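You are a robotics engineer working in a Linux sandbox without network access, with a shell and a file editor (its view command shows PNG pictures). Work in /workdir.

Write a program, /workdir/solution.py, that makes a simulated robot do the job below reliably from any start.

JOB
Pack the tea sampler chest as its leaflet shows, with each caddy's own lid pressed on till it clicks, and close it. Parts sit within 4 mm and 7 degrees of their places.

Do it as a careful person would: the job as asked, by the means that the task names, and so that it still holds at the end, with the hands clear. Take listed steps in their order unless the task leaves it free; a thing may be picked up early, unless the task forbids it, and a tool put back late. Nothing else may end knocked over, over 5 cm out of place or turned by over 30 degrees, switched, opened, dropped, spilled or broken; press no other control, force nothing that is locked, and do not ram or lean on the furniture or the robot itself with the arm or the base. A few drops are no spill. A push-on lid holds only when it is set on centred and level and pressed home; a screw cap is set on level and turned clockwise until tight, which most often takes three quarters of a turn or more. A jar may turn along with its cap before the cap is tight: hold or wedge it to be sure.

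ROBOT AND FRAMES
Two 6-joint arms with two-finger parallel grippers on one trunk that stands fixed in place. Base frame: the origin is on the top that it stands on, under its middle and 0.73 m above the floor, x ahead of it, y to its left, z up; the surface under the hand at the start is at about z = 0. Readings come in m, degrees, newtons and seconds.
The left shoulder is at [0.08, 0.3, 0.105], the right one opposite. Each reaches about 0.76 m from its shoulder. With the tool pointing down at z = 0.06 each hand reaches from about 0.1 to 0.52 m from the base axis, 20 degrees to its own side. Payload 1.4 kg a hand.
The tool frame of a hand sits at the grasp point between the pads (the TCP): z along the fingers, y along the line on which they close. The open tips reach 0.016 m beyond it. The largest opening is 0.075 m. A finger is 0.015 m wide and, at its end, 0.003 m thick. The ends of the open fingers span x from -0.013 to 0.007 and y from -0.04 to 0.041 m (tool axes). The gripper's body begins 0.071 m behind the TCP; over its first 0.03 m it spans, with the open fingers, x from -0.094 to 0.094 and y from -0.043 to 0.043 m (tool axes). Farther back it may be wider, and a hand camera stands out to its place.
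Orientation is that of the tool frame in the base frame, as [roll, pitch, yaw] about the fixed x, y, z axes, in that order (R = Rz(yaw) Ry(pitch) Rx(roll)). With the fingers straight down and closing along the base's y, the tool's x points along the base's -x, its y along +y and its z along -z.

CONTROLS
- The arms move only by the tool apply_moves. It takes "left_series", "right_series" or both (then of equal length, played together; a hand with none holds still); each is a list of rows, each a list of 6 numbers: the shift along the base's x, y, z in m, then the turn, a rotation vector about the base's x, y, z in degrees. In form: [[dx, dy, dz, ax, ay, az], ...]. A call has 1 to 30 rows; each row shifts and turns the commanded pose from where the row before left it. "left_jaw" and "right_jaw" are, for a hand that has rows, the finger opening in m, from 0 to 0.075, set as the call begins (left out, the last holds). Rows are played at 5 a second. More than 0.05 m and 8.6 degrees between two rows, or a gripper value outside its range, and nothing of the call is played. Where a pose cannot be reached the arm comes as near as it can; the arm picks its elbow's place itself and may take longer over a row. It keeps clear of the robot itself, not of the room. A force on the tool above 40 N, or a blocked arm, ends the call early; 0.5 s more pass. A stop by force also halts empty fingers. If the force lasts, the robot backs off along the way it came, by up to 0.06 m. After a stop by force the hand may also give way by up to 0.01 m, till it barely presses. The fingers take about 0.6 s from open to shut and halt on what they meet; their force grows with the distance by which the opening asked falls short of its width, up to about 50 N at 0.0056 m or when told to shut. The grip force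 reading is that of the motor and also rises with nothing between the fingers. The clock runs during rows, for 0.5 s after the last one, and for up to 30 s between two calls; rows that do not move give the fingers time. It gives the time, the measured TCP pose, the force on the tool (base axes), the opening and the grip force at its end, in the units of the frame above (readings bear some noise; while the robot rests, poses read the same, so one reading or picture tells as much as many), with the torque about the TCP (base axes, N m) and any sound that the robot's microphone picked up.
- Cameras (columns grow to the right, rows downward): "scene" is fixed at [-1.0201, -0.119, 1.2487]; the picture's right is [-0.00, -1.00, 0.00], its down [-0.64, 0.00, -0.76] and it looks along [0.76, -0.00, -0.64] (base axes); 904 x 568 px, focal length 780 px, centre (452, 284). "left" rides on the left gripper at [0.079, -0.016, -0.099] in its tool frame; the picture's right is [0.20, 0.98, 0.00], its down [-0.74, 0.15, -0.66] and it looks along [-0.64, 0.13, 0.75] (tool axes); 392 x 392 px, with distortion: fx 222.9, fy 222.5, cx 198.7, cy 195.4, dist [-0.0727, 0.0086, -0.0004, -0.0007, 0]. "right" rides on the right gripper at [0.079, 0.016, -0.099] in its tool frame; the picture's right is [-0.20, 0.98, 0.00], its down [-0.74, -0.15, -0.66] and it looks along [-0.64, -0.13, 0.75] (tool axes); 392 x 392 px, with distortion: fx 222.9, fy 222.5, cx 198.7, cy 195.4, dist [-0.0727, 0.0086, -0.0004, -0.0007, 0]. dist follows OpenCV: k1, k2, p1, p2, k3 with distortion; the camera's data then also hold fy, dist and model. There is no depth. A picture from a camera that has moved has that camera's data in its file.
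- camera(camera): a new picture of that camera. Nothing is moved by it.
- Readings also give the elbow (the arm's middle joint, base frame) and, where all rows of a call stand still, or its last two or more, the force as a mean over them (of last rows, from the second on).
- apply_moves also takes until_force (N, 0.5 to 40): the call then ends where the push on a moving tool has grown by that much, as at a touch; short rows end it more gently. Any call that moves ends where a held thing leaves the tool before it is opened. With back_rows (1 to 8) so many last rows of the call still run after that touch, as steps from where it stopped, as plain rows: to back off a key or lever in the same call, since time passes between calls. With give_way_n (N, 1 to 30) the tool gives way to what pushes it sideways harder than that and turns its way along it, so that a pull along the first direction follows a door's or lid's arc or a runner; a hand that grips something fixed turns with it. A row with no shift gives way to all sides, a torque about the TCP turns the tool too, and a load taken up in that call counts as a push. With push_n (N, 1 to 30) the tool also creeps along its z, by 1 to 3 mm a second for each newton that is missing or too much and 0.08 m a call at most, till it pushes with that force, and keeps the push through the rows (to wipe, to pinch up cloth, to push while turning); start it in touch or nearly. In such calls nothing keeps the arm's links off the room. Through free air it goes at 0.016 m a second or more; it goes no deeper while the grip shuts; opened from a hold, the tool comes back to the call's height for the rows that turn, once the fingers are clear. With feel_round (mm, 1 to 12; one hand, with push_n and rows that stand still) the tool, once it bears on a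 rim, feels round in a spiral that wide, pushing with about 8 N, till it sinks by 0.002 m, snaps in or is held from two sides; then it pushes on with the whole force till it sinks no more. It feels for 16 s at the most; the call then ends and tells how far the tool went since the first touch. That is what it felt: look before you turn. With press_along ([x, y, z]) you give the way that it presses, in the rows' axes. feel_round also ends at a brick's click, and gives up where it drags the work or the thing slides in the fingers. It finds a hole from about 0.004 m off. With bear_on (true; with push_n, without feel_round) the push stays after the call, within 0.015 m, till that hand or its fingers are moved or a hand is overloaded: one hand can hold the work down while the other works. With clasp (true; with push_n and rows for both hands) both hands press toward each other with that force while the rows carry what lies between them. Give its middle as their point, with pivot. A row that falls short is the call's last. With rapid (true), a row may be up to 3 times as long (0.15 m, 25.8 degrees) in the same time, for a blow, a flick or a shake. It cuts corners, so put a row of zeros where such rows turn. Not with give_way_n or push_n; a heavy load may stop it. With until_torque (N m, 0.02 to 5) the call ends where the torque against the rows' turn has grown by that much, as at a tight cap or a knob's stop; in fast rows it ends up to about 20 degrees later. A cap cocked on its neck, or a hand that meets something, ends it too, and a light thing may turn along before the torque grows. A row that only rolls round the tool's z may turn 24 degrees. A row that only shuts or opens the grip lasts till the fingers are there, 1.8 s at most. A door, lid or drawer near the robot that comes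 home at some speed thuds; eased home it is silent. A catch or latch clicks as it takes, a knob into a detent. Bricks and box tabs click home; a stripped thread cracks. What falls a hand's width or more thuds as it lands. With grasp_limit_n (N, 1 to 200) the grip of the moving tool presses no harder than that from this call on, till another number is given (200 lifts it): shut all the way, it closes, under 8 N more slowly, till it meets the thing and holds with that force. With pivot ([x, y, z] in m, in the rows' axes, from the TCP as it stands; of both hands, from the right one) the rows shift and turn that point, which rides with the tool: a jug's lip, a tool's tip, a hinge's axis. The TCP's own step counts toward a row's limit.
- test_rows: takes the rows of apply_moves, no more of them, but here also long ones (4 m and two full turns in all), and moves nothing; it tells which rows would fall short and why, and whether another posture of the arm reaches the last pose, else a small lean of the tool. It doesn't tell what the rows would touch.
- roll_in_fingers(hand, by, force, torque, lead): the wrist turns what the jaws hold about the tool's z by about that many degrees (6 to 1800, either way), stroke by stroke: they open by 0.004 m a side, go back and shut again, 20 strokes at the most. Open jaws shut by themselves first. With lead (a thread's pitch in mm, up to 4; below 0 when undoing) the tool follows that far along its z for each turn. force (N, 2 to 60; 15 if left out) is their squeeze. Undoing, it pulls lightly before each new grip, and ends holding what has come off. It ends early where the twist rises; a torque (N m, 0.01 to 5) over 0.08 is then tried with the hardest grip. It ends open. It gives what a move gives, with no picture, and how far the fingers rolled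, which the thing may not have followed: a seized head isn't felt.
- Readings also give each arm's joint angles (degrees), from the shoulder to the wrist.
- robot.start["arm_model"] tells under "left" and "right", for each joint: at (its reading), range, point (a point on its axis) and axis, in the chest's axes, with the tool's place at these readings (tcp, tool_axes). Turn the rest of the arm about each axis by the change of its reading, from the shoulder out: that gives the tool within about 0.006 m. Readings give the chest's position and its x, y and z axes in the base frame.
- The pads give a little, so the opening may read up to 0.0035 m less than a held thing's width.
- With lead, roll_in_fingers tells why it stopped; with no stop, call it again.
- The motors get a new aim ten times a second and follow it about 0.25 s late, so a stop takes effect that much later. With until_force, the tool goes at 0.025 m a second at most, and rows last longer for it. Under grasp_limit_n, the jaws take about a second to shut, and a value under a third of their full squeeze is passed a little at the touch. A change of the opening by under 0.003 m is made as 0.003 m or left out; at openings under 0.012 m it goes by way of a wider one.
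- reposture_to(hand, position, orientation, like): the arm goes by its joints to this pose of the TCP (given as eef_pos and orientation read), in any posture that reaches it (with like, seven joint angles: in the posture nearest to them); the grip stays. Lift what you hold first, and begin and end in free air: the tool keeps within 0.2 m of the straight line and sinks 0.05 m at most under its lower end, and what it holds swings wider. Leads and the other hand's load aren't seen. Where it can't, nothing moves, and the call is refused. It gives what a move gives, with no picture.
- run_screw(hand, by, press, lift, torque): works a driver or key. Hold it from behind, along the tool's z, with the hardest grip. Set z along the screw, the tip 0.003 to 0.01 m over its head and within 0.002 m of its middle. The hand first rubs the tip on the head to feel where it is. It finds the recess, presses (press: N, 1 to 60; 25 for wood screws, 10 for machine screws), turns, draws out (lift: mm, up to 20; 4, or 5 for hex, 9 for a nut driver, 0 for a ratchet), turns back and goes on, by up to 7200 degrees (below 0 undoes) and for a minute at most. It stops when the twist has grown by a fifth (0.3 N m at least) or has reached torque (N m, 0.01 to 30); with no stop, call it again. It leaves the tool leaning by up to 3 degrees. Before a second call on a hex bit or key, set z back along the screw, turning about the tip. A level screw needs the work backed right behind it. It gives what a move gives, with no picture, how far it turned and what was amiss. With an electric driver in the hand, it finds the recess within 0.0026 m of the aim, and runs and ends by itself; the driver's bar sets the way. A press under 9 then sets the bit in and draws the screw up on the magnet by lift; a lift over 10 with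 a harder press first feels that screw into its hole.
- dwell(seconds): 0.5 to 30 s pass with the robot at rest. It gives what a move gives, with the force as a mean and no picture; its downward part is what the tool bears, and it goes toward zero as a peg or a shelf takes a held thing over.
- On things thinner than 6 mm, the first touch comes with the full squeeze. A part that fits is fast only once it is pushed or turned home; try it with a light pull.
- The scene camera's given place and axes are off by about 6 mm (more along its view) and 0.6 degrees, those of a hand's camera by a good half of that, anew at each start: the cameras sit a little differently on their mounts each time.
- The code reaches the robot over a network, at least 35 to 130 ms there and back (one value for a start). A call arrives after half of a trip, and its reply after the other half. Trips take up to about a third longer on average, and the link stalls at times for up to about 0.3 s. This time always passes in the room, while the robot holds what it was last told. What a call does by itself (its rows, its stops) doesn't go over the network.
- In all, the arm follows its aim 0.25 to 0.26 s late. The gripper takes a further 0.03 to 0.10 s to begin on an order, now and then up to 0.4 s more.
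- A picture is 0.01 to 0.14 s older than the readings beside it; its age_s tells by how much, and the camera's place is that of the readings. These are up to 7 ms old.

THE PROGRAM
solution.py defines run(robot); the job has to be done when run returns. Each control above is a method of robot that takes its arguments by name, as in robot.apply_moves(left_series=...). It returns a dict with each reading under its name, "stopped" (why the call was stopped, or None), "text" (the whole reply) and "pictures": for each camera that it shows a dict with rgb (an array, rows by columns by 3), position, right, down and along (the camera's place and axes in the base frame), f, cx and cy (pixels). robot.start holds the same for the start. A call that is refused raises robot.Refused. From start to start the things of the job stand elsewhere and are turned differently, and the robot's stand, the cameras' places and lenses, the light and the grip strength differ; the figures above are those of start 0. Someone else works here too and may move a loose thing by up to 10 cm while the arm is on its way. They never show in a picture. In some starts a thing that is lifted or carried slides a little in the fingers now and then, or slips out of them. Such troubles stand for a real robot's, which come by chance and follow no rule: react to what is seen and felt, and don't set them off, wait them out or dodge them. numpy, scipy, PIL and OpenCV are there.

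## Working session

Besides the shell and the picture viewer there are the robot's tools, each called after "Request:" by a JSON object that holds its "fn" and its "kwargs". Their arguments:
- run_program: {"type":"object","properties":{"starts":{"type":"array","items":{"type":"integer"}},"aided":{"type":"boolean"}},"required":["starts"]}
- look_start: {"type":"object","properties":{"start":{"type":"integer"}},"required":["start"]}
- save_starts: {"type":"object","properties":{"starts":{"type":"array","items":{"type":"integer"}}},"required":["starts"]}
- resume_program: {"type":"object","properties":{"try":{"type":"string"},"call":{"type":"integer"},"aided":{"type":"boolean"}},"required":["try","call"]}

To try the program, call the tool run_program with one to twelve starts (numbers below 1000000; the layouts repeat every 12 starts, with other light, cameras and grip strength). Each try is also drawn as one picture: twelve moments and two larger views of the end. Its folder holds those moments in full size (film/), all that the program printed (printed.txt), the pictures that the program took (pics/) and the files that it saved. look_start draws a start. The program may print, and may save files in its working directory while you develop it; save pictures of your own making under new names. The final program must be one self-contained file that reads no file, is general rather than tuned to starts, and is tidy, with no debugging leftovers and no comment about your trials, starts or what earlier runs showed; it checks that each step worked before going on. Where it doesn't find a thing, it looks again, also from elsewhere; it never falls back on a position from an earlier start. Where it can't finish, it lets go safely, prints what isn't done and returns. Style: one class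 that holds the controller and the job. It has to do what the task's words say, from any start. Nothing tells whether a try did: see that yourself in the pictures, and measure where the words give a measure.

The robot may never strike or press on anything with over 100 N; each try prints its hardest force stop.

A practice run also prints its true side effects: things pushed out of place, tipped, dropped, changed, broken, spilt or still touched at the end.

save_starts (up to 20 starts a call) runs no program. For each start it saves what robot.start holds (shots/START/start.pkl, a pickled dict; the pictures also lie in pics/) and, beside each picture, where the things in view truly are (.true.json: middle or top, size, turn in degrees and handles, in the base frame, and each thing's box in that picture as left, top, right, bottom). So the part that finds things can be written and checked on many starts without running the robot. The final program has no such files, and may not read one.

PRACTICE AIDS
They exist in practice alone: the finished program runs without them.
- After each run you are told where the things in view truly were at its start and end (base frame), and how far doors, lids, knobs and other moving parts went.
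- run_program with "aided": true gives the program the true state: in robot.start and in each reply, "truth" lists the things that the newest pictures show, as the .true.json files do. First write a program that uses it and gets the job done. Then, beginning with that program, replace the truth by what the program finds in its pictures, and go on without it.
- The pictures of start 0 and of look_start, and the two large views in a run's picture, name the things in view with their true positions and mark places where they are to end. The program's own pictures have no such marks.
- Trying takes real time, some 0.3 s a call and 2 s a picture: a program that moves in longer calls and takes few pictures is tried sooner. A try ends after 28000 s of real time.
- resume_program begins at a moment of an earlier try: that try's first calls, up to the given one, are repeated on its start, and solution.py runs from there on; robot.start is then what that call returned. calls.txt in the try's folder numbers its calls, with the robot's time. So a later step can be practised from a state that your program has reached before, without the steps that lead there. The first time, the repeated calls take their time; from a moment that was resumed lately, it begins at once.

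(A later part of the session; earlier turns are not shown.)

```bash
cd /workdir && sed -n 1,520p packer.py
```

```text
"""Packs the tea sampler chest: dividers, caddies, caddy lids, chest lid.

Every part is located by fitting its edges in the pictures of a hand camera.  The same fits
calibrate the arms, whose readings are off by some millimetres and degrees.  Poses are 4 x 4
matrices in metres, shapes are written in millimetres.
"""
from functools import cache
from types import SimpleNamespace

import cv2
import numpy as np
from numpy.linalg import inv, norm
from scipy.linalg import eigh
from scipy.spatial import ConvexHull
from scipy.spatial.transform import Rotation

MM = 1e-3
DEG = np.pi / 180
MM_DEG = np.array([MM] * 3 + [DEG] * 3)

# Arm: joint limits, dead band from friction and stiffness (N m / rad) of the six joints.
LOWER = np.array([-140, -84, 12, -85, -80, -114]) * DEG
UPPER = np.array([140, 112, 170, 85.5, 80, 114]) * DEG
DEAD_BAND = np.array([0.12, 0.6, 0.45, 0.3, 0.2, 0.3]) * DEG
DRIFT = np.array([3, 3, 3, 0.7, 0.7, 0.7]) * MM_DEG
STIFFNESS = np.array([80, 80, 80, 10, 10, 10.0])
WRIST_TO_TCP = np.array([0.044, 0, 0.1663])
TRAVEL_HEIGHT = 0.088
PINCH = 0.009
OUT_OF_REACH, PASSABLE = -1000, -20
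LEAFLET_LEAN, WALL_BEHIND = 26 * DEG, 135
# Posts of the hands, by direction from the arm's foot (degrees, to its inner side) and distance.
PARKED = {'right': (-15, 0.2, 0.125), 'left': (5, 0.14, 0.125)}
SWEEP = {'right': (-60, 70), 'left': (5, 70)}
SURVEY = {'right': [(10, 0.35, 0), (-15, 0.35, 0), (-38, 0.33, 0), (-20, 0.18, 0), (20, 0.18, 0),
                    (60, 0.17, 0), (62, 0.31, 0), (35, 0.31, 0)],
          'left': [(20, 0.17, 0), (60, 0.17, 0), (55, 0.25, -75), (55, 0.3, 0), (55, 0.25, 75)]}
# Views of the chest: distance before its middle, turn of the hand (None: facing it), height and tilt.
CHEST_VIEWS = [(0.06, None, 0.12, 0), (0, -85, 0.1, 0), (0, 0, 0.14, 0), (0, 85, 0.1, 0), (0.03, None, 0.09, 25)]
RACK_HEIGHT, RACK_PITCH, CHEST_FLOOR = 0.014, 0.033, 0.006
FINGERS_DOWN = np.diag([-1.0, 1, -1])
CAMERA_MOUNT = {'right': [79, 16.2, -99.2, -29.48, -36.24, 96.78],
                'left': [79, -16.2, -99.2, -34.36, -27.96, 74.73]}

# Calibration of an arm, in mm and degrees: joint offsets, sag of joints 2 to 5, play of joint 1,
# shift and turn of the camera on its mount, of the arm's foot, and of the tool in this posture.
CALIBRATION = np.r_[np.zeros(6), 0.38, 0.35, -0.9, -0.8, 0.12, np.zeros(10), -0.4, np.zeros(7)]
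CALIBRATION_SPREAD = np.r_[0.7, 0.7, 0.7, 2.5, 2, 2.5, 0.2, 0.3, 0.3, 0.4, 0.03,
                           3, 3, 3, 0.3, 0.3, 0.3, 3, 3, 2, 0.2, 0.3, 0.5,
                           0.4, 0.4, 0.4, 0.1, 0.1, 0.1]

# How an edge shows: its inner side is paler, darker or painted, it is any step, or a thin line.
PALE, DARK, PAINT, BORDER, STEP, PALE_LINE, DARK_LINE, LINE = range(8)
# The paints in RGB, in a light in which the table looks like TABLE.
TABLE = np.array([160, 120, 82.0])
PAINTS = {'red': [170, 42, 38], 'yellow': [176, 136, 26], 'green': [66, 102, 40],
          'blue': [52, 84, 134], 'purple': [104, 42, 92], 'black': [50, 42, 40]}
SURFACES = {'table': TABLE, 'shade': [110, 82, 58], 'wood': [84, 47, 28], 'paper': [165, 152, 145],
            **PAINTS, 'blue side': [98, 102, 122]}
# The leaflet's plan: each caddy's cell, in mm in the chest's frame, whose plate faces -y.
CELLS = {'red': (-51, 25.5), 'yellow': (0, 25.5), 'green': (51, 25.5),
         'blue': (-51, -25.5), 'purple': (0, -25.5), 'black': (51, -25.5)}
# The kinds of things.  turns: like positions in a full turn; error: how well a fit tells the pose
# (mm, degrees); level and plan: the height at which it is sought from above, and nested rectangles
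# (half length, half width, sign) in which its mark is or is not expected there.
KINDS = {
    'chest': SimpleNamespace(turns=2, error=[0.15, 0.15, 0.2, 0.1, 0.1, 0.07], level=40, mark='ridge', proof=300,
                             plan=[(80, 54, 0, 1), (73, 48, 0, 0), (62, 36, 0, -1)]),
    'divider': SimpleNamespace(turns=2, error=[0.3, 0.1, 0.5, 0.5, 0.3, 0.1], level=39, mark='ridge', proof=200,
                               plan=[(68, 3, 0, -1), (52, 3, 0, 1)], width=0.004, opening=0.024, slack=0.012,
                               slip=[1.5, 0.3, 4, 1, 6, 0.7], pinch=0.022, force=40, hover=0.04, lift=0.045, steepest=20),
    'caddy': SimpleNamespace(turns=4, postures=250, error=[0.4, 0.4, 0.7, 1, 1, 0.7], level=33, mark=None, proof=85,
                             plan=[(45, 45, 0, -1), (34, 34, 0, 0), (24, 24, 0, 1)], width=0.044, opening=0.066, slack=0.004,
                             slip=[0.7, 0.3, 4, 0.7, 3.5, 0.7], pinch=0.0415, force=40, hover=0.04, lift=0.065, steepest=20),
    'lid': SimpleNamespace(turns=24, postures=50, error=[0.3, 0.3, 0.8, 2, 2, 1], level=11, mark=None, proof=50,
                           plan=[(32, 32, 0, -1), (24, 24, 0, 0), (17, 17, 0, 1)], width=0.04, opening=0.06, slack=0.005,
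                           slip=[0.7, 0.3, 2, 1, 4, 0.7], pinch=0.0095, force=35, hover=0.035, lift=0.028, steepest=25),
    'cover': SimpleNamespace(turns=2, postures=250, error=[0.3, 0.3, 0.4, 0.2, 0.2, 0.1], level=30, mark='wood', proof=300,
                             plan=[(115, 90, 0, -1), (95, 70, 0, 0), (85, 60, 0, 1)], width=0.012, opening=0.04, slack=0.015,
                             slip=[1.5, 0.3, 4, 1, 6, 0.7], pinch=0.055, force=50, hover=0.035, lift=0.05, steepest=35),
    'jaws': SimpleNamespace(turns=1, slip=np.zeros(6), error=[0.4, 0.3, 0.5, 0.5, 0.5, 0.5])}
LEAF = [(5.6, 35.3), (0.2, 33.4), (-5, 27.2), (-5.2, 19.1), (0.2, 21), (5.4, 27.2)]
LEAFLET_PLAN = [(250, 40, 0, -1), (210, 20, 20, 1)]
# How far a thing may have shifted unnoticed: on the table, and in the fingers.
RESTING = np.array([4, 4, 0.2, 0.2, 0.2, 5.0])
TUMBLED = np.array([15, 15, 15, 20, 20, 20.0])
GRIPPED = np.array([1, 0.3, 1, 0.5, 1, 0.3])
SEATED = np.array([1.5, 1.5, 0.1, 0.2, 0.2, 2])
RELEASED = np.array([0.8, 0.8, 0.2, 0.3, 0.3, 1])
UNUSUAL_POSTURE = np.array([6, 6, 6, 1.5, 1.5, 1.5])
IN_PLACE = np.array([3, 3, 2, 3, 3, 5])
# Where to aim, in mm, when a thing catches on the rim of its seat.
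SEEKING = [(0, 0)] + [(radius * np.cos(angle * DEG), radius * np.sin(angle * DEG))
                      for radius, angles in ((2.2, (0, 180, 60, 240, 120, 300)), (4, range(20, 360, 45)))
                      for angle in angles]
D = dict(lx=78.4, ly=52.85, t=3.6, slot=2.75, rim=30.7, floor=7.4,
         dt=1.95, dl=78.0, ds=52.0, dh=34.0, notch=2.75, nd=17.0,
         cw=21.9, cr=3.0, ch=46.5, nr=17.0, nh=55.3, fr=15.4, lw=17.6, l0=4.8, l1=41.0,
         cap=20.0, caph=13.7, capr=1.0, ring=14.2, lin=17.6,
         vx=85.0, vy=59.5, vh=44.0, wx=71.3, wy=45.7, bar=6.8, hx=20.0, hy=6.0, hh=66.0, vw=5.1,
         f0=8.8, f1=7.0, fz=15.0, ft=3.4, fs=0.95, fo=9.25, fn=5.0, fg=-0.55, fi=3.6)


class TeaChestPacker:
    """The controller of the two arms, and the job."""

    def __init__(self, robot):
        self.robot, self.heard, self.chance = robot, '', np.random.default_rng(0)
        self.state = np.zeros(0)
        self.covariance = np.zeros((0, 0))
        self.arms = {}
        for side, sign in (('right', 1), ('left', -1)):
            self.arms[side] = SimpleNamespace(
                side=side, sign=sign, foot=np.array([0.06, -0.3 * sign]), joints=None, play=0.0, held=None, grasp=None, parked=False,
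                heading=np.zeros(6), last_look=np.zeros(6),
                slot=self.add_unknowns(CALIBRATION, CALIBRATION_SPREAD))
        self.right, self.left = self.arms['right'], self.arms['left']
        self.take_readings(robot.start)
        for arm in self.arms.values():
            arm.command = self.forward(arm, arm.joints)
        self.things, self.nothing = [], self.add_unknowns(np.zeros(6), np.zeros(6))
        self.chest = self.add_thing('chest', 'chest', self.chest_shape())
        self.dividers = [self.add_thing('long divider', 'divider', self.divider_shape(D['dl']))]
        self.dividers += [self.add_thing('short divider', 'divider', self.divider_shape(D['ds']))
                          for _ in range(2)]
        self.caddies = {colour: self.add_thing(colour + ' caddy', 'caddy', self.caddy_shape(colour == 'yellow'), colour)
                        for colour in CELLS}
        self.lids = {colour: self.add_thing(colour + ' lid', 'lid', self.lid_shape(), colour)
                     for colour in CELLS}
        self.cover = self.add_thing('chest lid', 'cover', self.cover_shape())
        self.packed, self.table = [], None
        self.fixtures = [self.box((-22, 22), (-22, 22), (0, 900)), self.box((-50, 50), (-50, 50), (0, 70))]
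        self.fixtures += [self.box((-10, 120), (y - 100, y + 100), (0, 25)) for y in (-300, 300)]

    # ------------------------------------------------------------------ poses

    @staticmethod
    def pose(rotation=np.eye(3), position=(0, 0, 0)):
        result = np.eye(4)
        result[:3, :3], result[:3, 3] = rotation, position
        return result

    def motion(self, vector):
        """The pose of a shift followed by a rotation vector."""
        vector = np.asarray(vector, float)
        return self.pose(cv2.Rodrigues(vector[3:])[0], vector[:3])

    @staticmethod
    def vector(pose):
        return np.r_[pose[:3, 3], Rotation.from_matrix(pose[:3, :3]).as_rotvec()]

    def flat(self, x=0.0, y=0.0, z=0.0, yaw=0.0):
        return self.motion([x, y, z, 0, 0, yaw])

    @staticmethod
    def carry(pose, points):
        return np.asarray(points) @ pose[:3, :3].T + pose[:3, 3]

    @staticmethod
    def yaw_of(pose):
        return np.arctan2(pose[1, 0], pose[0, 0])

    @staticmethod
    def turn(axis, angle):
        return cv2.Rodrigues(np.eye(3)[axis] * angle)[0]

    def hand_pose(self, position, yaw, tilt=0.0):
        """Fingers down, the camera looking along yaw; a tilt points the fingers that way too."""
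        return self.pose(self.turn(2, yaw) @ self.turn(1, -tilt) @ FINGERS_DOWN, position)

    # ------------------------------------------------------------------ arm model

    def forward(self, arm, joints):
        """The tool's pose by the arm's drawing."""
        forearm = joints[1] + joints[2] - np.pi / 2
        pitch = forearm + joints[3] - np.pi / 2
        out = (0.02 + 0.264 * np.sin(joints[1]) + 0.245 * np.cos(forearm)
               + 0.06 * np.sin(forearm) - 0.074 * np.sin(pitch))
        height = (0.105 + 0.264 * np.cos(joints[1]) - 0.245 * np.sin(forearm)
                  + 0.06 * np.cos(forearm) - 0.074 * np.cos(pitch))
        wrist = [0.06 + out * np.cos(joints[0]), -0.3 * arm.sign + out * np.sin(joints[0]), height]
        rotation = (self.turn(2, joints[0]) @ self.turn(1, pitch) @ self.turn(0, joints[4])
                    @ self.turn(2, joints[5]) @ FINGERS_DOWN)
        return self.pose(rotation, wrist + rotation @ WRIST_TO_TCP)

    def inverse(self, arm, pose):
        """The joints for a pose by the arm's drawing, whatever their limits."""
        x, y, z = pose[:3, 3] - pose[:3, :3] @ WRIST_TO_TCP - [0.06, -0.3 * arm.sign, 0.105]
        azimuth = np.arctan2(y, x)
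        local = self.turn(2, -azimuth) @ pose[:3, :3] @ FINGERS_DOWN
        pitch = np.arctan2(local[0, 2], local[2, 2])
        out, up = np.hypot(x, y) - 0.02 + 0.074 * np.sin(pitch), z + 0.074 * np.cos(pitch)
        span, lower, upper = np.hypot(out, up), np.hypot(0.245, 0.06), 0.264
        at_shoulder = np.arccos(np.clip((upper**2 + span**2 - lower**2) / (2 * upper * span), -1, 1))
        at_elbow = np.arccos(np.clip((upper**2 + lower**2 - span**2) / (2 * upper * lower), -1, 1))
        shoulder = np.arctan2(out, up) - at_shoulder
        elbow = np.pi - at_elbow + np.arctan2(0.06, 0.245)
        return np.array([azimuth, shoulder, elbow, pitch - shoulder - elbow + np.pi,
                         -np.arcsin(local[1, 2]), np.arctan2(local[1, 0], local[1, 1])])

    def jacobian(self, arm, joints):
        here = self.forward(arm, joints)
        return np.array([self.difference(self.forward(arm, joints + step), here) / 1e-6
                         for step in 1e-6 * np.eye(6)]).T

    @staticmethod
    def difference(pose, origin):
        """Shift and rotation vector from origin to pose, in base axes."""
        turn = Rotation.from_matrix(pose[:3, :3] @ origin[:3, :3].T).as_rotvec()
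        return np.r_[pose[:3, 3] - origin[:3, 3], turn]

    def displaced(self, pose, step):
        """A pose after a shift and a turn about its own origin, both in base axes."""
        return self.pose(self.motion(step)[:3, :3] @ pose[:3, :3], pose[:3, 3] + step[:3])

    @staticmethod
    def joint_errors(calibration, joints, play):
        """How far the links stand from their motors' readings."""
        loads = [np.sin(joints[1]), np.cos(joints[1] + joints[2] - 1.81) - 1,
                 -np.sin(joints[1:4].sum()), np.sin(joints[4])]
        return (calibration[:6] + np.r_[-calibration[10] * play, calibration[6:10] * loads, 0]) * DEG

    def tool(self, arm, joints=None, calibration=None):
        """The tool's true pose, as far as the arm is calibrated."""
        joints = arm.joints if joints is None else joints
        calibration = self.state[arm.slot] if calibration is None else calibration
        true_joints = joints + self.joint_errors(calibration, joints, arm.play)
        return (self.motion(calibration[17:23] * MM_DEG) @ self.forward(arm, true_joints)
                @ self.motion(calibration[23:] * MM_DEG))

    def mount(self, arm, calibration=None):
        """The camera's pose in the tool frame."""
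        calibration = self.state[arm.slot] if calibration is None else calibration
        return (self.motion(CAMERA_MOUNT[arm.side] * MM_DEG)
                @ self.motion(calibration[11:17] * MM_DEG))

    def solve(self, arm, pose):
        """The joint readings at which the tool truly has this pose."""
        calibration = self.state[arm.slot]
        true_joints = self.inverse(arm, inv(self.motion(calibration[17:23] * MM_DEG)) @ pose
                                   @ inv(self.motion(calibration[23:] * MM_DEG)))
        joints = true_joints - self.joint_errors(calibration, true_joints, arm.play)
        joints = true_joints - self.joint_errors(calibration, joints, arm.play)
        swing = joints[0] - arm.joints[0]
        if abs(swing) > 0.04 * DEG:
            joints[0] += (np.sign(swing) - arm.play) * calibration[10] * DEG
        return joints

    def margin(self, arm, pose):
        """The least distance of a joint from its limit at this pose; negative out of reach."""
        joints = self.solve(arm, pose)
        if joints[2] < 15 * DEG:
            return -1.0
        return min((joints - LOWER).min(), (UPPER - joints).min())

    # ------------------------------------------------------------------ motion

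    def take_readings(self, reply):
        for side, arm in self.arms.items():
            raw = np.array(reply[side + '_joint angles'])[[0, 1, 3, 4, 5, 6]] * DEG
            joints = (raw - [0, 0, 0, 0, np.pi / 2, 0]) * [arm.sign, 1, 1, 1, -arm.sign, -arm.sign]
            turn = Rotation.from_euler('xyz', reply[side + '_orientation'], degrees=True)
< truncated 61 characters >_eef_pos'])
            weights = np.array([5, 5, 5, 1, 1, 1.0])
            rows = np.vstack([self.jacobian(arm, joints) * weights[:, None], np.eye(6)])
            miss = np.r_[self.difference(read, self.forward(arm, joints)) * weights, np.zeros(6)]
            joints += np.linalg.lstsq(rows, miss, rcond=None)[0]
            if arm.joints is not None:
                arm.play = np.clip(arm.play + (joints[0] - arm.joints[0]) / (0.12 * DEG), -1, 1)
            arm.joints = joints
            arm.gap = reply[side + '_finger_gap']
            arm.force = np.array(reply.get(side + '_mean force', reply[side + '_ft_force']))
        self.reply = reply
        self.heard += str(reply.get('heard', ''))

    def play_rows(self, arm, commands, **options):
        """Sends joint commands as rows.  Tells whether all of them were played."""
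        rows, last = [], arm.command
        for joints in commands:
            goal = self.forward(arm, joints)
            step = self.difference(goal, last)
            parts = int(max(norm(step[:3]) / 0.049, norm(step[3:]) / (8.5 * DEG))) + 1
            rows += [np.r_[step[:3], step[3:] / DEG] / parts] * parts
            last = goal
        for first in range(0, len(rows), 30):
            series = [row.tolist() for row in rows[first:first + 30]]
            reply = self.robot.apply_moves(**{arm.side + '_series': series}, **options)
            self.take_readings(reply)
            if reply['stopped'] or any('hand' in key for key in reply):
                if self.right.held or self.left.held:
                    self.take_readings(self.robot.dwell(seconds=1))
                arm.command = self.forward(arm, arm.joints)
                self.check_grips()
                return False
        arm.command = last
        self.check_grips()
        return True

    def check_grips(self):
        """Raises LookupError if what a hand should hold is gone."""
        for arm in self.arms.values():
            thing = arm.held
            if thing and arm.gap < 0.45 * arm.grasp.width:
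                pose, arm.held, thing.fallen = self.frame(thing), None, True
                self.attach(thing, None, self.raised(pose, -self.heights(thing, pose).min()), TUMBLED)
                raise LookupError(f'the {thing.name} slipped out of the fingers')

    def follow(self, arm, path, touching=False, **options):
        """Leads the joints along a path, with the lead that their friction needs.

        The robot's own commanded pose drifts, which is made up for after each move in free air.
        """
        commands, last = [], arm.joints
        for joints in path:
            moving = np.abs(joints - last) > 0.03 * DEG
            arm.heading = np.where(moving, np.sign(joints - last), arm.heading)
            last = np.where(moving, joints, last)
            commands.append(np.clip(joints + arm.heading * DEAD_BAND, LOWER - 2 * DEG, UPPER + 2 * DEG))
        done = self.play_rows(arm, commands, **options)
        if done and not touching:
            drift = self.difference(self.forward(arm, arm.joints + arm.heading * DEAD_BAND), arm.command)
            arm.command = self.displaced(arm.command, 0.4 * drift.clip(-DRIFT, DRIFT))
        return done

    def line(self, arm, start, goal, pace=0.02):
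        """The joints along a straight line between two poses, by pace metres a row."""
        step = self.difference(goal, start)
        count = int(max(norm(step[:3]) / pace, norm(step[3:]) / (5 * DEG))) + 2
        shares = (1 - np.cos(np.pi * np.arange(1, count + 1) / count)) / 2
        return [self.solve(arm, self.displaced(start, step * share)) for share in shares]

    def swing(self, arm, start, goal):
        """The joints on an even turn between two poses, which takes the tool round the arm's foot."""
        first, last = self.solve(arm, start), self.solve(arm, goal)
        count = int(max(norm(goal[:3, 3] - start[:3, 3]) / 0.03, abs(last - first).max() / (6 * DEG))) + 2
        shares = np.arange(1, count + 1) / count
        return [first + (last - first) * share for share in (shares + (1 - np.cos(np.pi * shares)) / 2) / 2]

    def move(self, arm, goal, pace=0.02, **options):
        return self.follow(arm, self.line(arm, self.tool(arm), goal, pace), **options)

    def leaned(self, arm, pose):
        """The pose, with the fingers pointed away from the arm's foot as far as the joints need."""
        outward = pose[:2, 3] - arm.foot
        axis = np.array([outward[1], -outward[0], 0]) / norm(outward)
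        choices = [self.pose(cv2.Rodrigues(axis * lean * DEG)[0] @ pose[:3, :3], pose[:3, 3])
                   for lean in range(0, 64, 3)]
        return max(choices, key=lambda choice: min(self.margin(arm, choice), 2 * DEG))

    def raised(self, pose, height):
        return self.flat(z=height) @ pose

    def heights(self, thing, pose):
        return self.carry(pose, thing.shape.hulls[0])[:, 2]

    def headroom(self, pose, points):
        """How far points in the tool frame are above the height at which they clear all things."""
        tops = [self.heights(thing, self.frame(thing)).max() + 0.015 for thing in self.things
                if thing.base is not None and not hasattr(thing.parent, 'joints')]
        return self.carry(pose, points[:, :3])[:, 2].min() - max([TRAVEL_HEIGHT] + tops)

    def aloft(self, arm, pose):
        """The pose, raised and leaned till the hand and what it holds are above all things."""
        points = self.hand(round(arm.gap, 2)).points[:, :3]
        if arm.held:
            points = np.vstack([points, self.carry(self.in_hand(arm), arm.held.shape.hulls[0])])
        for _ in range(4):
            lack = -self.headroom(pose, points)
            if lack > 2 * MM:
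                pose = self.leaned(arm, self.raised(pose, lack))
        return pose

    def other(self, arm):
        return self.left if arm.side == 'right' else self.right

    def travel(self, arm, goal, **options):
        """Takes the tool over all things to a pose; nearer to the arm's foot if that leaves more room."""
        other, start = self.other(arm), self.tool(arm)
        if not other.parked and not other.held:
            self.park(other)
        arm.parked, step = False, self.difference(goal, start)
        if norm(step[:2]) < 0.012 and norm(step[3:]) < 10 * DEG:
            return self.move(arm, goal, **options)
        first, last = self.aloft(arm, start), self.aloft(arm, goal)
        inner = [self.post(arm, np.clip(azimuth, *SWEEP[arm.side]), np.clip(radius, 0.18, 0.28), 0.12)
                 for azimuth, radius in (self.bearing(arm, first), self.bearing(arm, last))]
        points, solids, swings = self.hand(round(arm.gap, 2)).points, self.fixtures + self.hand_solids(other), []
        for stops in ([first, last], [first, inner[0], last], [first, inner[1], last], [first, *inner, last]):
            swings.append([joints for leg in zip(stops, stops[1:]) for joints in self.swing(arm, *leg)])
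        swing = max(swings, key=lambda swing: min(
            [0.005] + [self.room(self.tool(arm, joints), points, solids) for joints in swing[1:-1]]))
        path = self.line(arm, start, first) if first is not start else []
        path += swing + (self.line(arm, last, goal) if last is not goal else [])
        return self.follow(arm, path, **options)

    def park(self, arm):
        other = self.other(arm)
        was_parked, other.parked = other.parked, True
        try:
            self.travel(arm, self.post(arm, *PARKED[arm.side]))
        finally:
            other.parked = was_parked
        arm.parked = True

    def post(self, arm, azimuth, radius, height, turn=0):
        """A pose over the table, by its direction (degrees, to the arm's inner side) from the foot."""
        azimuth, turn = arm.sign * azimuth * DEG, arm.sign * turn * DEG
        place = arm.foot + radius * np.array([np.cos(azimuth), np.sin(azimuth)])
        tilt = np.arctan2(*-self.in_hand(arm)[0:3:2, 2]).clip(-45 * DEG, 45 * DEG) if arm.held else 0.0
        return self.aloft(arm, self.leaned(arm, self.hand_pose([*place, height], azimuth + turn, tilt)))

    def set_jaw(self, arm, opening, force=200):
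        self.take_readings(self.robot.apply_moves(**{
            arm.side + '_series': [[0.0] * 6] * 3, arm.side + '_jaw': opening, 'grasp_limit_n': force}))

    # ------------------------------------------------------------------ shapes

    @staticmethod
    def edge(start, end, out, cue, rounding=None, spacing=3.5):
        """Sample points along an edge, as rows: point, tangent, outward side, rounding, cue.

        An edge with a rounding, even of zero, counts only where it is part of the outline.
        """
        start, span = np.array(start, float), np.subtract(end, start)
        count = max(1, round(norm(span) / spacing - 0.7))
        rest = np.r_[span / norm(span), out / norm(out), -1 if rounding is None else rounding * MM, cue]
        points = start + np.outer(np.arange(1, count + 1) / (count + 1), span)
        return np.c_[points * MM, np.tile(rest, (count, 1))]

    def arc(self, radius, height, out, cue, rounding=None):
        """A quarter of a level circle; out gives the radial and the upward part."""
        rows = []
        for angle in np.arange(5, 90, 10) * DEG:
            radial, along = self.turn(2, angle).T[:2]
            point = radius * radial + [0, 0, height]
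            rows.append(self.edge(point - along, point + along, out[0] * radial + [0, 0, out[1]],
                                  cue, rounding))
        return np.vstack(rows)

    def outline(self, x, corners, cue, spacing):
        """The edges of a figure that is drawn anticlockwise, by y and z, on an upright face."""
        corners = np.c_[np.full(len(corners), x), corners]
        return np.vstack([self.edge(start, end, np.cross(end - start, [1, 0, 0]), cue, spacing=spacing)
                          for start, end in zip(corners, np.roll(corners, -1, 0))])

    def moved_edges(self, edges, pose):
        directions = edges[:, 3:9] @ np.kron(np.eye(2), pose[:3, :3].T)
        return np.c_[self.carry(pose, edges[:, :3]), directions, edges[:, 9:]]

    def block(self, x, y, bottom, top, cue, rounding=0.0):
        """A quarter of the outline of an upright block with these half widths."""
        x, y, bottom, top = x - rounding, y - rounding, bottom + rounding, top - rounding
        rows = [self.edge((x, y, bottom), (x, y, top), (1, 1, 0), cue, rounding)]
        for z, up in ((bottom, -1), (top, 1)):
            rows += [self.edge((0, y, z), (x, y, z), (0, 1, up), cue, rounding),
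                     self.edge((x, 0, z), (x, y, z), (1, 0, up), cue, rounding)]
        return np.vstack(rows)

    @staticmethod
    def solid(points):
        """The planes that bound the hull of these points."""
        return np.unique(ConvexHull(np.multiply(points, MM)).equations.round(7), axis=0)

    def shape(self, edges, boxes, drums=()):
        """A thing that is symmetric in x and y, from the edges and boxes of one quarter."""
        flips = [(x, y) for x in (1, -1) for y in (1, -1)]
        edges = np.vstack([np.vstack(edges) * ([x, y, 1] * 3 + [1, 1]) for x, y in flips])
        corners = {frozenset((x * i, y * j, k) for i in (x0 or -x1, x1) for j in (y0 or -y1, y1) for k in z)
                   for x0, x1, y0, y1, *z in boxes for x, y in flips}
        hulls = [sorted(points) for points in corners]
        hulls += [[(radius * np.cos(angle), radius * np.sin(angle), k)
                   for angle in np.arange(12) * np.pi / 6 for k in z] for radius, *z in drums]
        return SimpleNamespace(edges=edges, solids=[self.solid(points) for points in hulls],
                               hulls=[np.vstack(hulls) * MM], size=np.vstack(hulls).max(0) * MM)

    def chest_shape(self):
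        """A dark box with a pale liner, whose slots take the dividers."""
        x, y, top, rim, floor, slot = D['lx'], D['ly'], 40, D['rim'], D['floor'], D['slot']
        in_x, in_y = x - D['t'], y - D['t']
        edges = [self.block(85, 59.5, 0, rim, DARK),
                 self.edge((x, slot, top), (x, in_y, top), (1, 0, 0), PALE),
                 self.edge((in_x, slot, top), (in_x, in_y, top), (-1, 0, 0), PALE),
                 self.edge((in_x, slot, floor), (in_x, in_y, floor), (0, 0, -1), PALE, spacing=7),
                 self.edge((in_x, slot, floor), (in_x, slot, top), (0, -1, 0), PALE),
                 self.edge((in_x, slot, top), (x, slot, top), (0, -1, 0), PALE)]
        for first, last, side in ((0, 25.5 - slot, 1), (in_x, 25.5 + slot, -1)):
            edges += [self.edge((first, y, top), (last, y, top), (0, 1, 0), PALE),
                      self.edge((first, in_y, top), (last, in_y, top), (0, -1, 0), PALE),
                      self.edge((first, in_y, floor), (last, in_y, floor), (0, 0, -1), PALE, spacing=7),
                      self.edge((last, in_y, floor), (last, in_y, top), (side, 0, 0), PALE),
                      self.edge((last, in_y, top), (last, y, top), (side, 0, 0), PALE)]
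        return self.shape(edges, [(x, 85, 0, 59.5, 0, rim), (0, 85, y, 59.5, 0, rim),
                                  (0, 85, 0, 59.5, 0, floor), (in_x, x, slot, y, floor, top),
                                  (0, 25.5 - slot, in_y, y, floor, top),
                                  (25.5 + slot, x, in_y, y, floor, top)])

    def divider_shape(self, x):
        """A board on edge with this half length; the long one has two notches in its top."""
        y, top, notch = D['dt'], D['dh'], D['notch']
        spans = [(0, x)] if x < 60 else [(0, 25.5 - notch), (x, 25.5 + notch)]
        edges = [self.edge((x, -y, top), (x, y, top), (1, 0, 0), PALE, spacing=1.5)]
        for first, last in spans:
            edges += [self.edge((first, y, top), (last, y, top), (0, 1, 0), PALE, spacing=2.5),
                      self.edge((last, -y, top), (last, y, top), (last - first, 0, 0), PALE, spacing=1.5)]
        edges += [self.edge((x, y, 0), (x, y, top), (1, 1, 0), STEP, 0),
                  self.edge((notch, y, 0), (x, y, 0), (0, 1, -1), STEP, 0, spacing=5)]
        return self.shape(edges, [(0, x, 0, y, 0, top)])

    @cache
    def board_shape(self, x):
        """A divider in any posture: the border and notches of a face; a thin flange hides the other face."""
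        y, top, notch = D['dt'], D['dh'], D['notch']
        sides, mouth = ([(notch, -1)], 0) if x < 60 else ([(25.5 - notch, 1), (25.5 + notch, -1)], top)
        edges = [self.edge((0, y, top), (x, y, top), (0, 1, 1), BORDER),
                 self.edge((0, y, 0), (x, y, 0), (0, 1, -1), BORDER),
                 self.edge((x, y, 0), (x, y, top), (1, 1, 0), BORDER)]
        edges += [self.edge((side, y, mouth), (side, y, top / 2), (out, 0, 0), PALE, spacing=1.5)
                  for side, out in sides]
        shape = self.shape(edges, [(0, x, 0, y, 0, top)])
        shape.solids.append(self.box((-x - 3, x + 3), (-0.3, 0.3), (-3, top + 3)))
```

```bash
cd /workdir && sed -n 520,960p packer.py
```

```text
        shape.solids.append(self.box((-x - 3, x + 3), (-0.3, 0.3), (-3, top + 3)))
        return shape

    def caddy_shape(self, dark_print):
        """A square tin with a round neck; each side shows a leaf in a frame."""
        half, body, frame, low, high = D['cw'], D['ch'], D['lw'], D['l0'], D['l1']
        line, patch = (DARK_LINE, DARK) if dark_print else (PALE_LINE, PALE)
        edges = [self.block(half, half, 0, body, PAINT, D['cr']), self.arc(D['fr'], D['nh'], (1, 0), DARK)]
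        boxes = [(0, half, 0, frame + 1, low - 1, high + 1), (0, frame + 1, 0, half, low - 1, high + 1),
                 (0, half - 1.5, 0, half - 1.5, 1.5, body - 1)]
        shape = self.shape(edges, boxes, [(D['nr'], body - 1, D['nh'])])
        label = np.vstack([self.outline(half, [(-frame, low), (frame, low), (frame, high), (-frame, high)], line, 3.5),
                           self.outline(half, LEAF, patch, 1.7)])
        for quarter in range(4):
            shape.edges = np.vstack([shape.edges, self.moved_edges(label, self.flat(yaw=quarter * np.pi / 2))])
        return shape

    def lid_shape(self):
        """A round cap with a thin ring on its top."""
        radius, top, rounding = D['cap'], D['caph'], D['capr']
        edges = [self.arc(radius - rounding, top - rounding, (1, 1), PAINT, rounding),
                 self.arc(radius, 0, (1, -1), PAINT, 0), self.arc(D['ring'], top, (1, 0), LINE),
                 self.edge((0, 0, 0), (0, 0, top), (1, 1, 0), PAINT, radius), self.arc(D['lin'], 0, (1, 0), DARK)]
        return self.shape(edges, [], [(radius - 0.5, 0, top)])

    def cover_shape(self):
        """A dark frame with two windows and a handle on the bar between them."""
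        x, y, top, in_x, in_y, bar, wall = D['vx'], D['vy'], D['vh'], D['wx'], D['wy'], D['bar'], D['vw']
        edges = [self.block(x, y, 0, top, DARK),
                 self.edge((0, in_y, top), (in_x, in_y, top), (0, -1, 0), STEP),
                 self.edge((0, bar, top), (in_x, bar, top), (0, 1, 0), STEP),
                 self.edge((in_x, bar, top), (in_x, in_y, top), (-1, 0, 0), STEP),
                 self.edge((0, y - wall, 0), (x - wall, y - wall, 0), (0, -1, -1), DARK, 0),
                 self.edge((x - wall, 0, 0), (x - wall, y - wall, 0), (-1, 0, -1), DARK, 0),
                 self.block(D['hx'], D['hy'], top, D['hh'], STEP, 1.0)]
        return self.shape(edges, [(x - wall, x, 0, y, 0, top), (0, x, y - wall, y, 0, top), (0, x, 0, bar, top - 5, top),
                                  (in_x, x, 0, y, top - 5, top), (0, x, in_y, y, top - 5, top),
                                  (0, D['hx'] - 0.5, 0, D['hy'] - 0.5, top, D['hh'] - 0.5)])

    def jaws_shape(self, gap):
        """The two fingers and the gripper's body in the tool frame."""
        y, tip = gap / MM / 2 + D['fg'], D['fz']
        inner_tip, inner_root = (-D['f0'], y, tip - 3), (-D['f0'] - 53 * D['fs'], y + D['fi'], tip - 56)
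        outer_tip, outer_bend = (D['f1'], y + D['ft'], tip - 2), (D['fn'], y + D['fo'], -11.5)
        edges = np.vstack([self.edge(inner_tip, inner_root, (-1, -1, 1), DARK, spacing=2),
                           self.edge(outer_tip, outer_bend, (0, 1, 0), DARK, spacing=1.5),
                           self.edge((D['f1'], y, tip), (D['f1'], y + D['ft'], tip), (0, 0, 1), DARK, spacing=1),
                           self.edge((-D['f0'], y, tip), (D['f1'], y, tip), (0, -1, 1), DARK, spacing=2)])
        finger = np.array([inner_tip, inner_root, outer_tip, outer_bend, (-5.5, y, tip), (5.5, y, tip),
                           (5.5, y, -46), (-8.7, y + 36, -46), (-47, y + 36, -46)])
        body = [(x, side, z) for x in (-60, 8) for side in (-94, 94) for z in (-110, -62)]
        return SimpleNamespace(edges=np.vstack([edges, edges * ([1, -1, 1] * 3 + [1, 1])]),
                               hulls=[finger * MM, finger * [1, -1, 1] * MM],
                               solids=[self.solid(points) for points in (finger, finger * [1, -1, 1], body)])

    # ------------------------------------------------------------------ what is known

    def add_unknowns(self, values, spread):
        slot = slice(len(self.state), len(self.state) + len(values))
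        self.state = np.r_[self.state, values]
        self.covariance = np.pad(self.covariance, (0, len(values)))
        self.covariance[slot, slot] = np.diag(np.square(spread))
        return slot

    def add_thing(self, name, kind, shape, colour='black'):
        thing = SimpleNamespace(name=name, kind=kind, shape=shape, colour=colour, parent=None, base=None, home=None, fallen=False,
                                rest=5 * MM if kind == 'divider' else 0.0, handhold=17 * MM if name == 'short divider' else 0.0,
                                slot=self.add_unknowns(np.zeros(6), np.zeros(6)))
        self.things.append(thing)
        return thing

    def frame(self, owner, state=None):
        """The pose of a thing or of an arm's tool; that of the table for None."""
        state = self.state if state is None else state
        if owner is None:
            return np.eye(4)
        if hasattr(owner, 'joints'):
            return self.tool(owner, calibration=state[owner.slot])
        return self.frame(owner.parent, state) @ owner.base @ self.motion(state[owner.slot])

    def attach(self, thing, parent, base, spread, frame=np.eye(4)):
        """Notes that a thing has this pose on a parent, give or take spread in a frame of its own."""
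        thing.parent, thing.base = parent, base
        self.state[thing.slot] = self.covariance[thing.slot] = self.covariance[:, thing.slot] = 0
        self.covariance[thing.slot, thing.slot] = self.variance(spread, frame)

    @staticmethod
    def variance(spread, frame=np.eye(4)):
        """The covariance of shifts and turns (mm, degrees) that are made in a frame."""
        axes = frame[:3, :3]
        effects = np.block([[axes, np.cross(frame[:3, 3], axes, axis=0)], [0 * axes, axes]]) * spread * MM_DEG
        return effects @ effects.T

    def camera_pose(self, arm, state=None):
        state = self.state if state is None else state
        return self.frame(arm, state) @ self.mount(arm, state[arm.slot])

    def seen_from(self, arm, thing, state=None):
        """A thing's pose in the frame of an arm's camera."""
        return inv(self.camera_pose(arm, state)) @ self.frame(thing, state)

    def sensitivity(self, arm, thing, state):
        """How a thing's pose before the camera changes with each unknown."""
        result, here = np.zeros((6, len(state))), inv(self.seen_from(arm, thing, state))
        indices, owner = set(np.r_[arm.slot]), thing
        while owner is not None:
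            indices.update(np.r_[owner.slot])
            owner = getattr(owner, 'parent', None)
        for index in indices:
            changed = state.copy()
            changed[index] += 1e-5
            step = here @ self.seen_from(arm, thing, changed) / 1e-5
            result[:, index] = np.r_[step[:3, 3], step[2, 1], step[0, 2], step[1, 0]]
        return result

    def absorb(self, arm, thing, fit):
        """Updates all unknowns by a fitted pose, as an iterated Kalman filter."""
        state = self.state
        for _ in range(3):
            rows = self.sensitivity(arm, thing, state)
            miss = self.vector(inv(self.seen_from(arm, thing, state)) @ fit.pose) + rows @ (state - self.state)
            shared = self.covariance @ rows.T
            weight = inv(np.eye(6) + fit.information @ (rows @ shared + self.variance(KINDS[thing.kind].error)))
            state = self.state + shared @ weight @ (fit.information @ miss - fit.slope)
            if norm(miss[3:]) < DEG and norm(miss[:3]) < 4 * MM:
                break
        self.state = state
        self.covariance -= shared @ weight @ fit.information @ shared.T
        self.covariance = (self.covariance + self.covariance.T) / 2

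    # ------------------------------------------------------------------ pictures

    def take_picture(self, arm):
        picture = self.robot.camera(camera=arm.side)['pictures'][arm.side]
        kept = 0.9 * np.exp(-norm(arm.joints - arm.last_look) / (25 * DEG))
        arm.last_look, local = arm.joints, slice(arm.slot.stop - 6, arm.slot.stop)
        self.state[local] *= kept
        self.covariance[local] *= kept
        self.covariance[:, local] *= kept
        self.covariance[local, local] += (1 - kept**2) * np.diag(CALIBRATION_SPREAD[-6:]**2)
        arm = SimpleNamespace(**vars(arm))
        jaws = SimpleNamespace(kind='jaws', shape=self.jaws_shape(arm.gap), colour='black',
                               parent=arm, base=np.eye(4), slot=self.nothing)
        rgb = cv2.GaussianBlur(picture['rgb'].astype(np.float32), (0, 0), 0.6)
        tones, cast = self.tone(rgb[:len(rgb) * 2 // 3:4, ::4]), np.zeros(3)
        for _ in range(2):
            table = self.nearest_surface(tones - cast) < 2
            if table.mean() > 0.1:
                cast = np.median(tones[table], axis=0) - self.tone(TABLE)
        return SimpleNamespace(arm=arm, jaws=jaws, rgb=rgb, cast=cast, surfaces=None, lens=picture['dist'],
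                               focal=np.array([picture['f'], picture['fy']]),
                               centre=np.array([picture['cx'], picture['cy']]) - 0.5)

    @staticmethod
    def tone(rgb):
        """Colours on a scale on which light and shade count little."""
        logs = np.log(rgb + 10)
        return logs - 0.65 * logs.mean(-1, keepdims=True)

    def nearest_surface(self, tones):
        return norm(tones[..., None, :] - self.tone(np.array(list(SURFACES.values()))), axis=-1).argmin(-1)

    @staticmethod
    def project(view, points):
        depth = np.maximum(points[..., 2], 1e-3)
        x, y = points[..., 0] / depth, points[..., 1] / depth
        square = np.minimum(x * x + y * y, 4)
        k1, k2, p1, p2, _ = view.lens
        scale = 1 + k1 * square + k2 * square**2 + 2 * p1 * y + 2 * p2 * x
        return np.stack([x * scale + p2 * square, y * scale + p1 * square], -1) * view.focal + view.centre

    @staticmethod
    def inside(view, pixels):
        return ((pixels > 3) & (pixels < np.array(view.rgb.shape[1::-1]) - 4)).all(-1)

    @staticmethod
    def sample(view, pixels):
        return cv2.remap(view.rgb, pixels.astype(np.float32), None, cv2.INTER_CUBIC,
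                         borderMode=cv2.BORDER_REPLICATE).clip(0)

    @staticmethod
    def placed_solids(shape, pose, margin):
        return [planes @ inv(pose) - [0, 0, 0, margin] for planes in shape.solids]

    @staticmethod
    def rides_on(thing, holder):
        while thing is not None and thing is not holder:
            thing = getattr(thing, 'parent', None)
        return thing is not None

    def assembly(self, thing):
        """The shape of a thing with what rides on it: dividers add their edges, all else only hides."""
        edges, solids = [thing.shape.edges], list(thing.shape.solids)
        for rider in self.things:
            if self.rides_on(rider.parent, thing):
                pose = inv(self.frame(thing)) @ self.frame(rider)
                solids += self.placed_solids(rider.shape, pose, 0 if rider.kind == 'divider' else MM)
                if rider.kind == 'divider':
                    edges.append(self.moved_edges(rider.shape.edges, pose))
        return SimpleNamespace(edges=np.vstack(edges), solids=solids)

    def obstacles(self, view, thing):
        """The solids, in the camera's frame, that may hide a thing."""
        camera, giver = self.camera_pose(view.arm), self.other(view.arm)
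        solids = [planes @ camera for planes in self.hand_solids(giver)] if giver.held else []
        for other in self.things + [view.jaws]:
            if other.base is not None and not self.rides_on(other, thing):
                solids += self.placed_solids(other.shape, inv(camera) @ self.frame(other),
                                             2 * MM if other is view.jaws else 0.5 * MM)
        return solids

    @staticmethod
    def hidden(points, solids):
        """Which points have a solid between themselves and the camera."""
        planes = np.vstack(solids)
        firsts = np.cumsum([0] + [len(solid) for solid in solids[:-1]])
        slopes = points @ planes[:, :3].T + 1e-12
        crossings = -planes[:, 3] / slopes
        entries = np.maximum.reduceat(np.where(slopes < 0, crossings, 0).clip(0), firsts, axis=1)
        exits = np.minimum.reduceat(np.where(slopes > 0, crossings, 1).clip(None, 1), firsts, axis=1)
        return (entries < exits).any(1)

    def visible_edges(self, view, shape, pose, obstacles):
        """A shape's edge points that the picture shows, with their tangents, outward normals and cues."""
        edges, rotation = shape.edges, pose[:3, :3]
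        points, tangents = self.carry(pose, edges[:, :3]), edges[:, 3:6] @ rotation.T
        normals = np.cross(tangents, points)
        normals /= norm(normals, axis=1)[:, None]
        facing = (normals * (edges[:, 6:9] @ rotation.T)).sum(1)
        normals *= np.sign(facing)[:, None]
        points += edges[:, 9:10].clip(0) * normals
        least = np.where(edges[:, 9] >= 0, 0.707, np.where(edges[:, 10] >= PALE_LINE, 0.3, 0.15))
        shown = (abs(facing) > least) & self.inside(view, self.project(view, points))
        solids = obstacles + self.placed_solids(shape, pose, -0.2 * MM)
        if solids:
            shown[shown] = ~self.hidden(points[shown], solids)
        return points[shown], tangents[shown], normals[shown], edges[shown, 10].astype(int)

    def find_edges(self, view, shape, colour, pose, obstacles, reach):
        """Searches across each visible edge, reach pixels to either side.

        Returns how far outside of the model each was found, how that changes with the pose,
        and how clear it is.
        """
        points, tangents, normals, cues = self.visible_edges(view, shape, pose, obstacles)
        if not len(points):
            return np.zeros(0), np.zeros((0, 6)), np.zeros(0)
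        pixels = self.project(view, points)
        lens = np.stack([self.project(view, points + step) - pixels for step in 1e-5 * np.eye(3)], -1) / 1e-5
        along = np.einsum('nij,nj->ni', lens, tangents)
        along /= norm(along, axis=1)[:, None]
        across = along[:, ::-1] * [-1, 1]
        across *= np.sign(np.einsum('ni,nij,nj->n', across, lens, normals))[:, None]
        steps = np.arange(-reach - 4, reach + 4.1, 0.5)
        grid = pixels[:, None] + steps[:, None] * across[:, None]
        profile = sum(self.sample(view, grid + side * along[:, None]) for side in (-1.3, 0, 1.3)) / 3
        tones, steps = self.tone(profile) - view.cast, steps[8:-8]

        def at(shift, series=profile):
            return series[:, int(7 + 2 * shift):][:, :len(steps) + 2]

        fall, ridge = at(-0.5) - at(0.5), (at(0) - (at(-2) + at(2)) / 2) / 2
        change = np.where(cues[:, None, None] >= PALE_LINE, ridge, fall)
        strength = norm(change, axis=2) / 3**0.5
        change /= at(0) + 10
        paler = change.sum(2) / (3**0.5 * norm(change, axis=2) + 1e-9)
        foreign = norm(tones - self.tone(np.array(PAINTS[colour])), axis=2)
        painted = ((np.minimum(at(1.5, foreign), at(3.5, foreign)) - at(-1.5, foreign))
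                   / (norm(at(1.5, tones) - at(-1.5, tones), axis=2) + 1e-9))
        painted = -paler if colour == 'black' else painted + 0.2
        agreement = np.choose(cues[:, None], [paler, -paler, painted, 1, 1, paler, -paler, 1])
        clarity = strength * (1.5 * agreement - 0.3).clip(0, 1)
        before, middle, after = strength[:, :-2], strength[:, 1:-1], strength[:, 2:]
        clarity = clarity[:, 1:-1] * (middle >= before) * (middle >= after)
        best = np.arange(len(points)), np.argmax(clarity * np.exp(-0.5 * (steps / reach)**2), 1)
        offsets = steps[best[1]] + 0.25 * (before - after)[best] / np.minimum((before - 2 * middle + after)[best], -1e-6)
        offsets -= 0.22 * np.sign(fall[:, 1:-1].sum(2)[best]) * (cues < PALE_LINE)

        gradients = np.einsum('ni,nij->nj', across, lens) @ pose[:3, :3]
        rows = np.c_[gradients, np.cross(self.carry(inv(pose), points), gradients)]
        weights = np.minimum(clarity[best] / 8, 1) * (clarity[best] > 1.8) * ((cues < STEP) | (reach < 6))
        return np.where(weights > 0, offsets, 0), rows, weights

    @staticmethod
    def shows_face(pose):
        """Whether a divider with this pose before the camera is seen from the side rather than edge on."""
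        return abs(pose[:3, 1] @ pose[:3, 3]) > 0.25 * norm(pose[:3, 3])

    def fit_pose(self, view, thing, start, covariance, reaches, guess=np.zeros(6)):
        """Fits a thing's pose before the camera to the picture, from a start of this covariance."""
        pose, prior = start @ self.motion(guess), inv(covariance)
        shape, obstacles = self.assembly(thing), self.obstacles(view, thing)
        if thing.kind == 'divider' and thing.fallen and self.shows_face(pose):
            shape = self.board_shape(thing.shape.size[0] / MM)
        elif thing.kind == 'divider' and thing.parent is None:
            obstacles.append(np.array([[0, 0, 1, -RACK_HEIGHT]]) @ self.camera_pose(view.arm))
        for reach in reaches:
            offsets, rows, clarity = self.find_edges(view, shape, thing.colour, pose, obstacles, reach)
            rows[:, 5] *= thing.kind != 'lid'
            drift, step = self.vector(inv(start) @ pose), np.zeros(6)
            for softness in (0.5, 0.3, 0.2, 0.2):
                misses = offsets - rows @ step
                weighted = rows.T * clarity / (1 + (misses / (softness * reach))**2) / (0.25 * reach)**2
                step = np.linalg.solve(weighted @ rows + prior, weighted @ offsets - prior @ drift)
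            pose = pose @ self.motion(step)
        misses = offsets - rows @ step
        matched = (clarity > 0) & (abs(misses) < max(0.9, 0.25 * reach))
        level = rows[:, :2] / (norm(rows[:, :3], axis=1)[:, None] + 1e-9)
        share = eigh(level[matched].T @ level[matched] + np.eye(2), level.T @ level + np.eye(2))[0][0]
        evidence = np.where(matched, clarity, -1) @ norm(rows[:, :3], axis=1) * 3.5 * MM
        return SimpleNamespace(view=view, pose=pose, information=weighted @ rows, slope=-weighted @ misses,
                               matched=matched.sum(), share=share, evidence=evidence,
                               surprise=(drift + step) @ prior @ (drift + step))

    # ------------------------------------------------------------------ finding things

    def uncovered(self, view, thing, things=None):
        """The pixels that show neither the gripper nor one of the known things, other than this one."""
        mask = np.ones(view.rgb.shape[:2], np.uint8)
        mask[int(0.75 * len(mask)):] = 0
        for other in (self.things if things is None else things) + [view.jaws]:
            if other.base is not None and not self.rides_on(other, thing):
                for hull in other.shape.hulls:
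                    points = self.carry(self.seen_from(view.arm, other), hull)
                    if points[:, 2].min() > 0.02:
                        cv2.fillConvexPoly(mask, cv2.convexHull(self.project(view, points).astype(np.int32)), 0)
        return cv2.erode(mask, np.ones((7, 7)))

    def surface(self, view, name):
        """The pixels whose colour is nearest to that of the named surface."""
        if view.surfaces is None:
            view.surfaces = self.nearest_surface(self.tone(view.rgb) - view.cast)
        return np.array([key.startswith(name) for key in SURFACES])[view.surfaces]

    def from_above(self, view, image, places, level):
        """What an image of this view shows at places on a level; zero far from the camera."""
        points = self.carry(inv(self.camera_pose(view.arm)), np.dstack([places, np.full(places.shape[:2], level)]))
        pixels = self.project(view, points).astype(np.float32)
        return cv2.remap(image.astype(np.float32), pixels, None, cv2.INTER_LINEAR) * (norm(points, axis=2) < 0.45)

    @staticmethod
    def grid(half, cell):
        return cell * np.dstack(np.meshgrid(*[np.arange(-half, half + 1)] * 2))

    def match(self, mark, plan, yaws, cell):
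        """How well a plan fits a map of marks at each place, and at which of the yaws it does best."""
        plan, scores = np.array(plan) * [MM, MM, MM, 1], []
        places = self.grid(int(norm(plan[0, :2]) / cell) + 1, cell)
        for yaw in yaws:
            signs = np.zeros(places.shape[:2])
            for *sizes, middle, sign in plan:
                signs[(abs(places @ self.turn(2, yaw)[:2, :2] - [0, middle]) < sizes).all(2)] = sign
            template = (signs > 0) / (signs > 0).sum() - (signs < 0) / (signs < 0).sum()
            scores.append(cv2.filter2D(mark, -1, template, borderType=cv2.BORDER_CONSTANT))
        return np.max(scores, 0), np.array(yaws)[np.argmax(scores, 0)]

    def match_packed(self, view, places, cell):
        """How well the colours of the packed caddies fit the chest at each place, and at which yaw."""
        shown, yaws = self.uncovered(view, self.chest), np.arange(0, 360, 4) * DEG
        scores = np.zeros((len(yaws), *places.shape[:2]), np.float32)
        for colour, caddy in self.caddies.items():
            if caddy.parent is self.chest:
                mark = cv2.blur(self.from_above(view, self.surface(view, colour) * shown, places, 0.055), (22, 22))
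                for score, yaw in zip(scores, yaws):
                    shift = self.turn(2, yaw)[1::-1, :2] @ CELLS[colour] * MM / cell
                    score += np.roll(mark, -shift.round().astype(int), (0, 1)) / 4
        return scores.max(0), yaws[scores.argmax(0)]

    def peaks(self, scores, yaws, places, height):
        """The poses at the best few places of a map of scores."""
        found = []
        while len(found) < 4 and scores.max() > 0.12:
            best = np.unravel_index(scores.argmax(), scores.shape)
            found.append(self.flat(*places[best], height, yaws[best]))
            scores[norm(places - places[best], axis=2) < 0.025] = 0
        return found

    def proposals(self, view, thing):
        """Table poses at which a view from above looks most like the thing."""
        kind, camera, cell = KINDS[thing.kind], self.camera_pose(view.arm), 2 * MM
        places = camera[:2, 3] + 0.12 * camera[:2, 2] / norm(camera[:2, 2]) + self.grid(150, cell)
        marked = view.rgb.mean(2) if kind.mark == 'ridge' else self.surface(view, kind.mark or thing.colour)
        mark, shown, paper = (self.from_above(view, image, places, kind.level * MM)
                              for image in (marked, self.uncovered(view, thing), self.surface(view, 'paper')))
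        if kind.mark == 'ridge':
            mark = cv2.morphologyEx(np.log(mark + 10), cv2.MORPH_TOPHAT, np.ones((5, 5))).clip(0, 0.25) / 0.25
        mark = np.where(shown > 0.5, mark, 0.3 if kind.mark else 0) * (cv2.blur(paper * shown, (45, 45)) < 0.3)
        yaws = np.arange(-90, 90, 4) * DEG if kind.mark else [0.0]
        found = self.peaks(*self.match(cv2.GaussianBlur(mark, (0, 0), 1), kind.plan, yaws, cell), places, thing.rest)
        if thing is self.chest:
            return found + self.peaks(*self.match_packed(view, places, cell), places, 0)[:2]
        if thing.kind == 'caddy':
            return [pose @ self.flat(yaw=turn * DEG) for pose in found for turn in range(0, 90, 18)]
        if thing.kind == 'divider':
            racked = [self.frame(other) for other in self.dividers if other.parent is None and other.base is not None]
            return [pose @ self.flat(y=groove * RACK_PITCH) for pose in racked[:1] + found[:3] for groove in range(-2, 3)]
        return found

    def uncertainty(self, arm, thing):
        """The covariance of a thing's pose before the camera."""
        rows = self.sensitivity(arm, thing, self.state)
        return rows @ self.covariance @ rows.T + self.variance(KINDS[thing.kind].error)

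    def nearest_turn(self, thing, pose, reference):
        """Of the poses in which the thing looks the same, that nearest to a reference."""
        step = 2 * np.pi / KINDS[thing.kind].turns
        return pose @ self.flat(yaw=step * round(self.yaw_of(inv(pose) @ reference) / step))

    def slack(self, thing):
        """The covariance of how a thing may have shifted unnoticed: on the table, in its seat, in the fingers."""
        pose = self.frame(thing)
        if thing.parent is None:
            return self.variance(RESTING, self.pose(pose[:3, :3].T))
        if hasattr(thing.parent, 'joints'):
            return self.variance(KINDS[thing.kind].slip, inv(pose) @ self.tool(thing.parent) @ self.flat(z=PINCH))
        return self.variance(SEATED)

    def track(self, view, thing, share=0.5):
        """Refines a thing's pose from a picture.  Tells whether it shows where it is expected."""
        start, covariance = self.seen_from(view.arm, thing), self.uncertainty(view.arm, thing)
        slack, proof = self.slack(thing), -30
        trials = [((3, 2, 2), np.zeros(6)), ((10, 7, 5, 3, 2, 2), np.zeros(6))]
        if np.trace(covariance[:3, :3]) > (7 * MM)**2:
            proof, guesses = KINDS[thing.kind].proof, self.chance.multivariate_normal(np.zeros(6), 1.5 * covariance, 60)
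            trials += [((10, 7, 5, 3, 2, 2), guess) for guess in guesses]
        elif thing is view.arm.held:
            down = np.r_[-self.frame(thing)[2, :3], 0, 0, 0]
            trials += [((4, 3, 2, 2), slide * MM * down) for slide in (3, 6, 9)]
        fits = [self.fit_pose(view, thing, start, covariance + slack, *trial) for trial in trials]
        fit = max(fits, key=lambda fit: fit.evidence - 6 * fit.surprise)
        if fit.matched < 20 or fit.share < share or fit.evidence < proof:
            return False
        if not self.agrees(fit, start, covariance):
            self.covariance[thing.slot, thing.slot] += slack
        self.absorb(view.arm, thing, fit)
        return True

    def check_hold(self, view):
        """Finds the held thing in the fingers, also if it has slid far.  Tells whether it did."""
        thing = view.arm.held
        if self.track(view, thing, 0.3):
```

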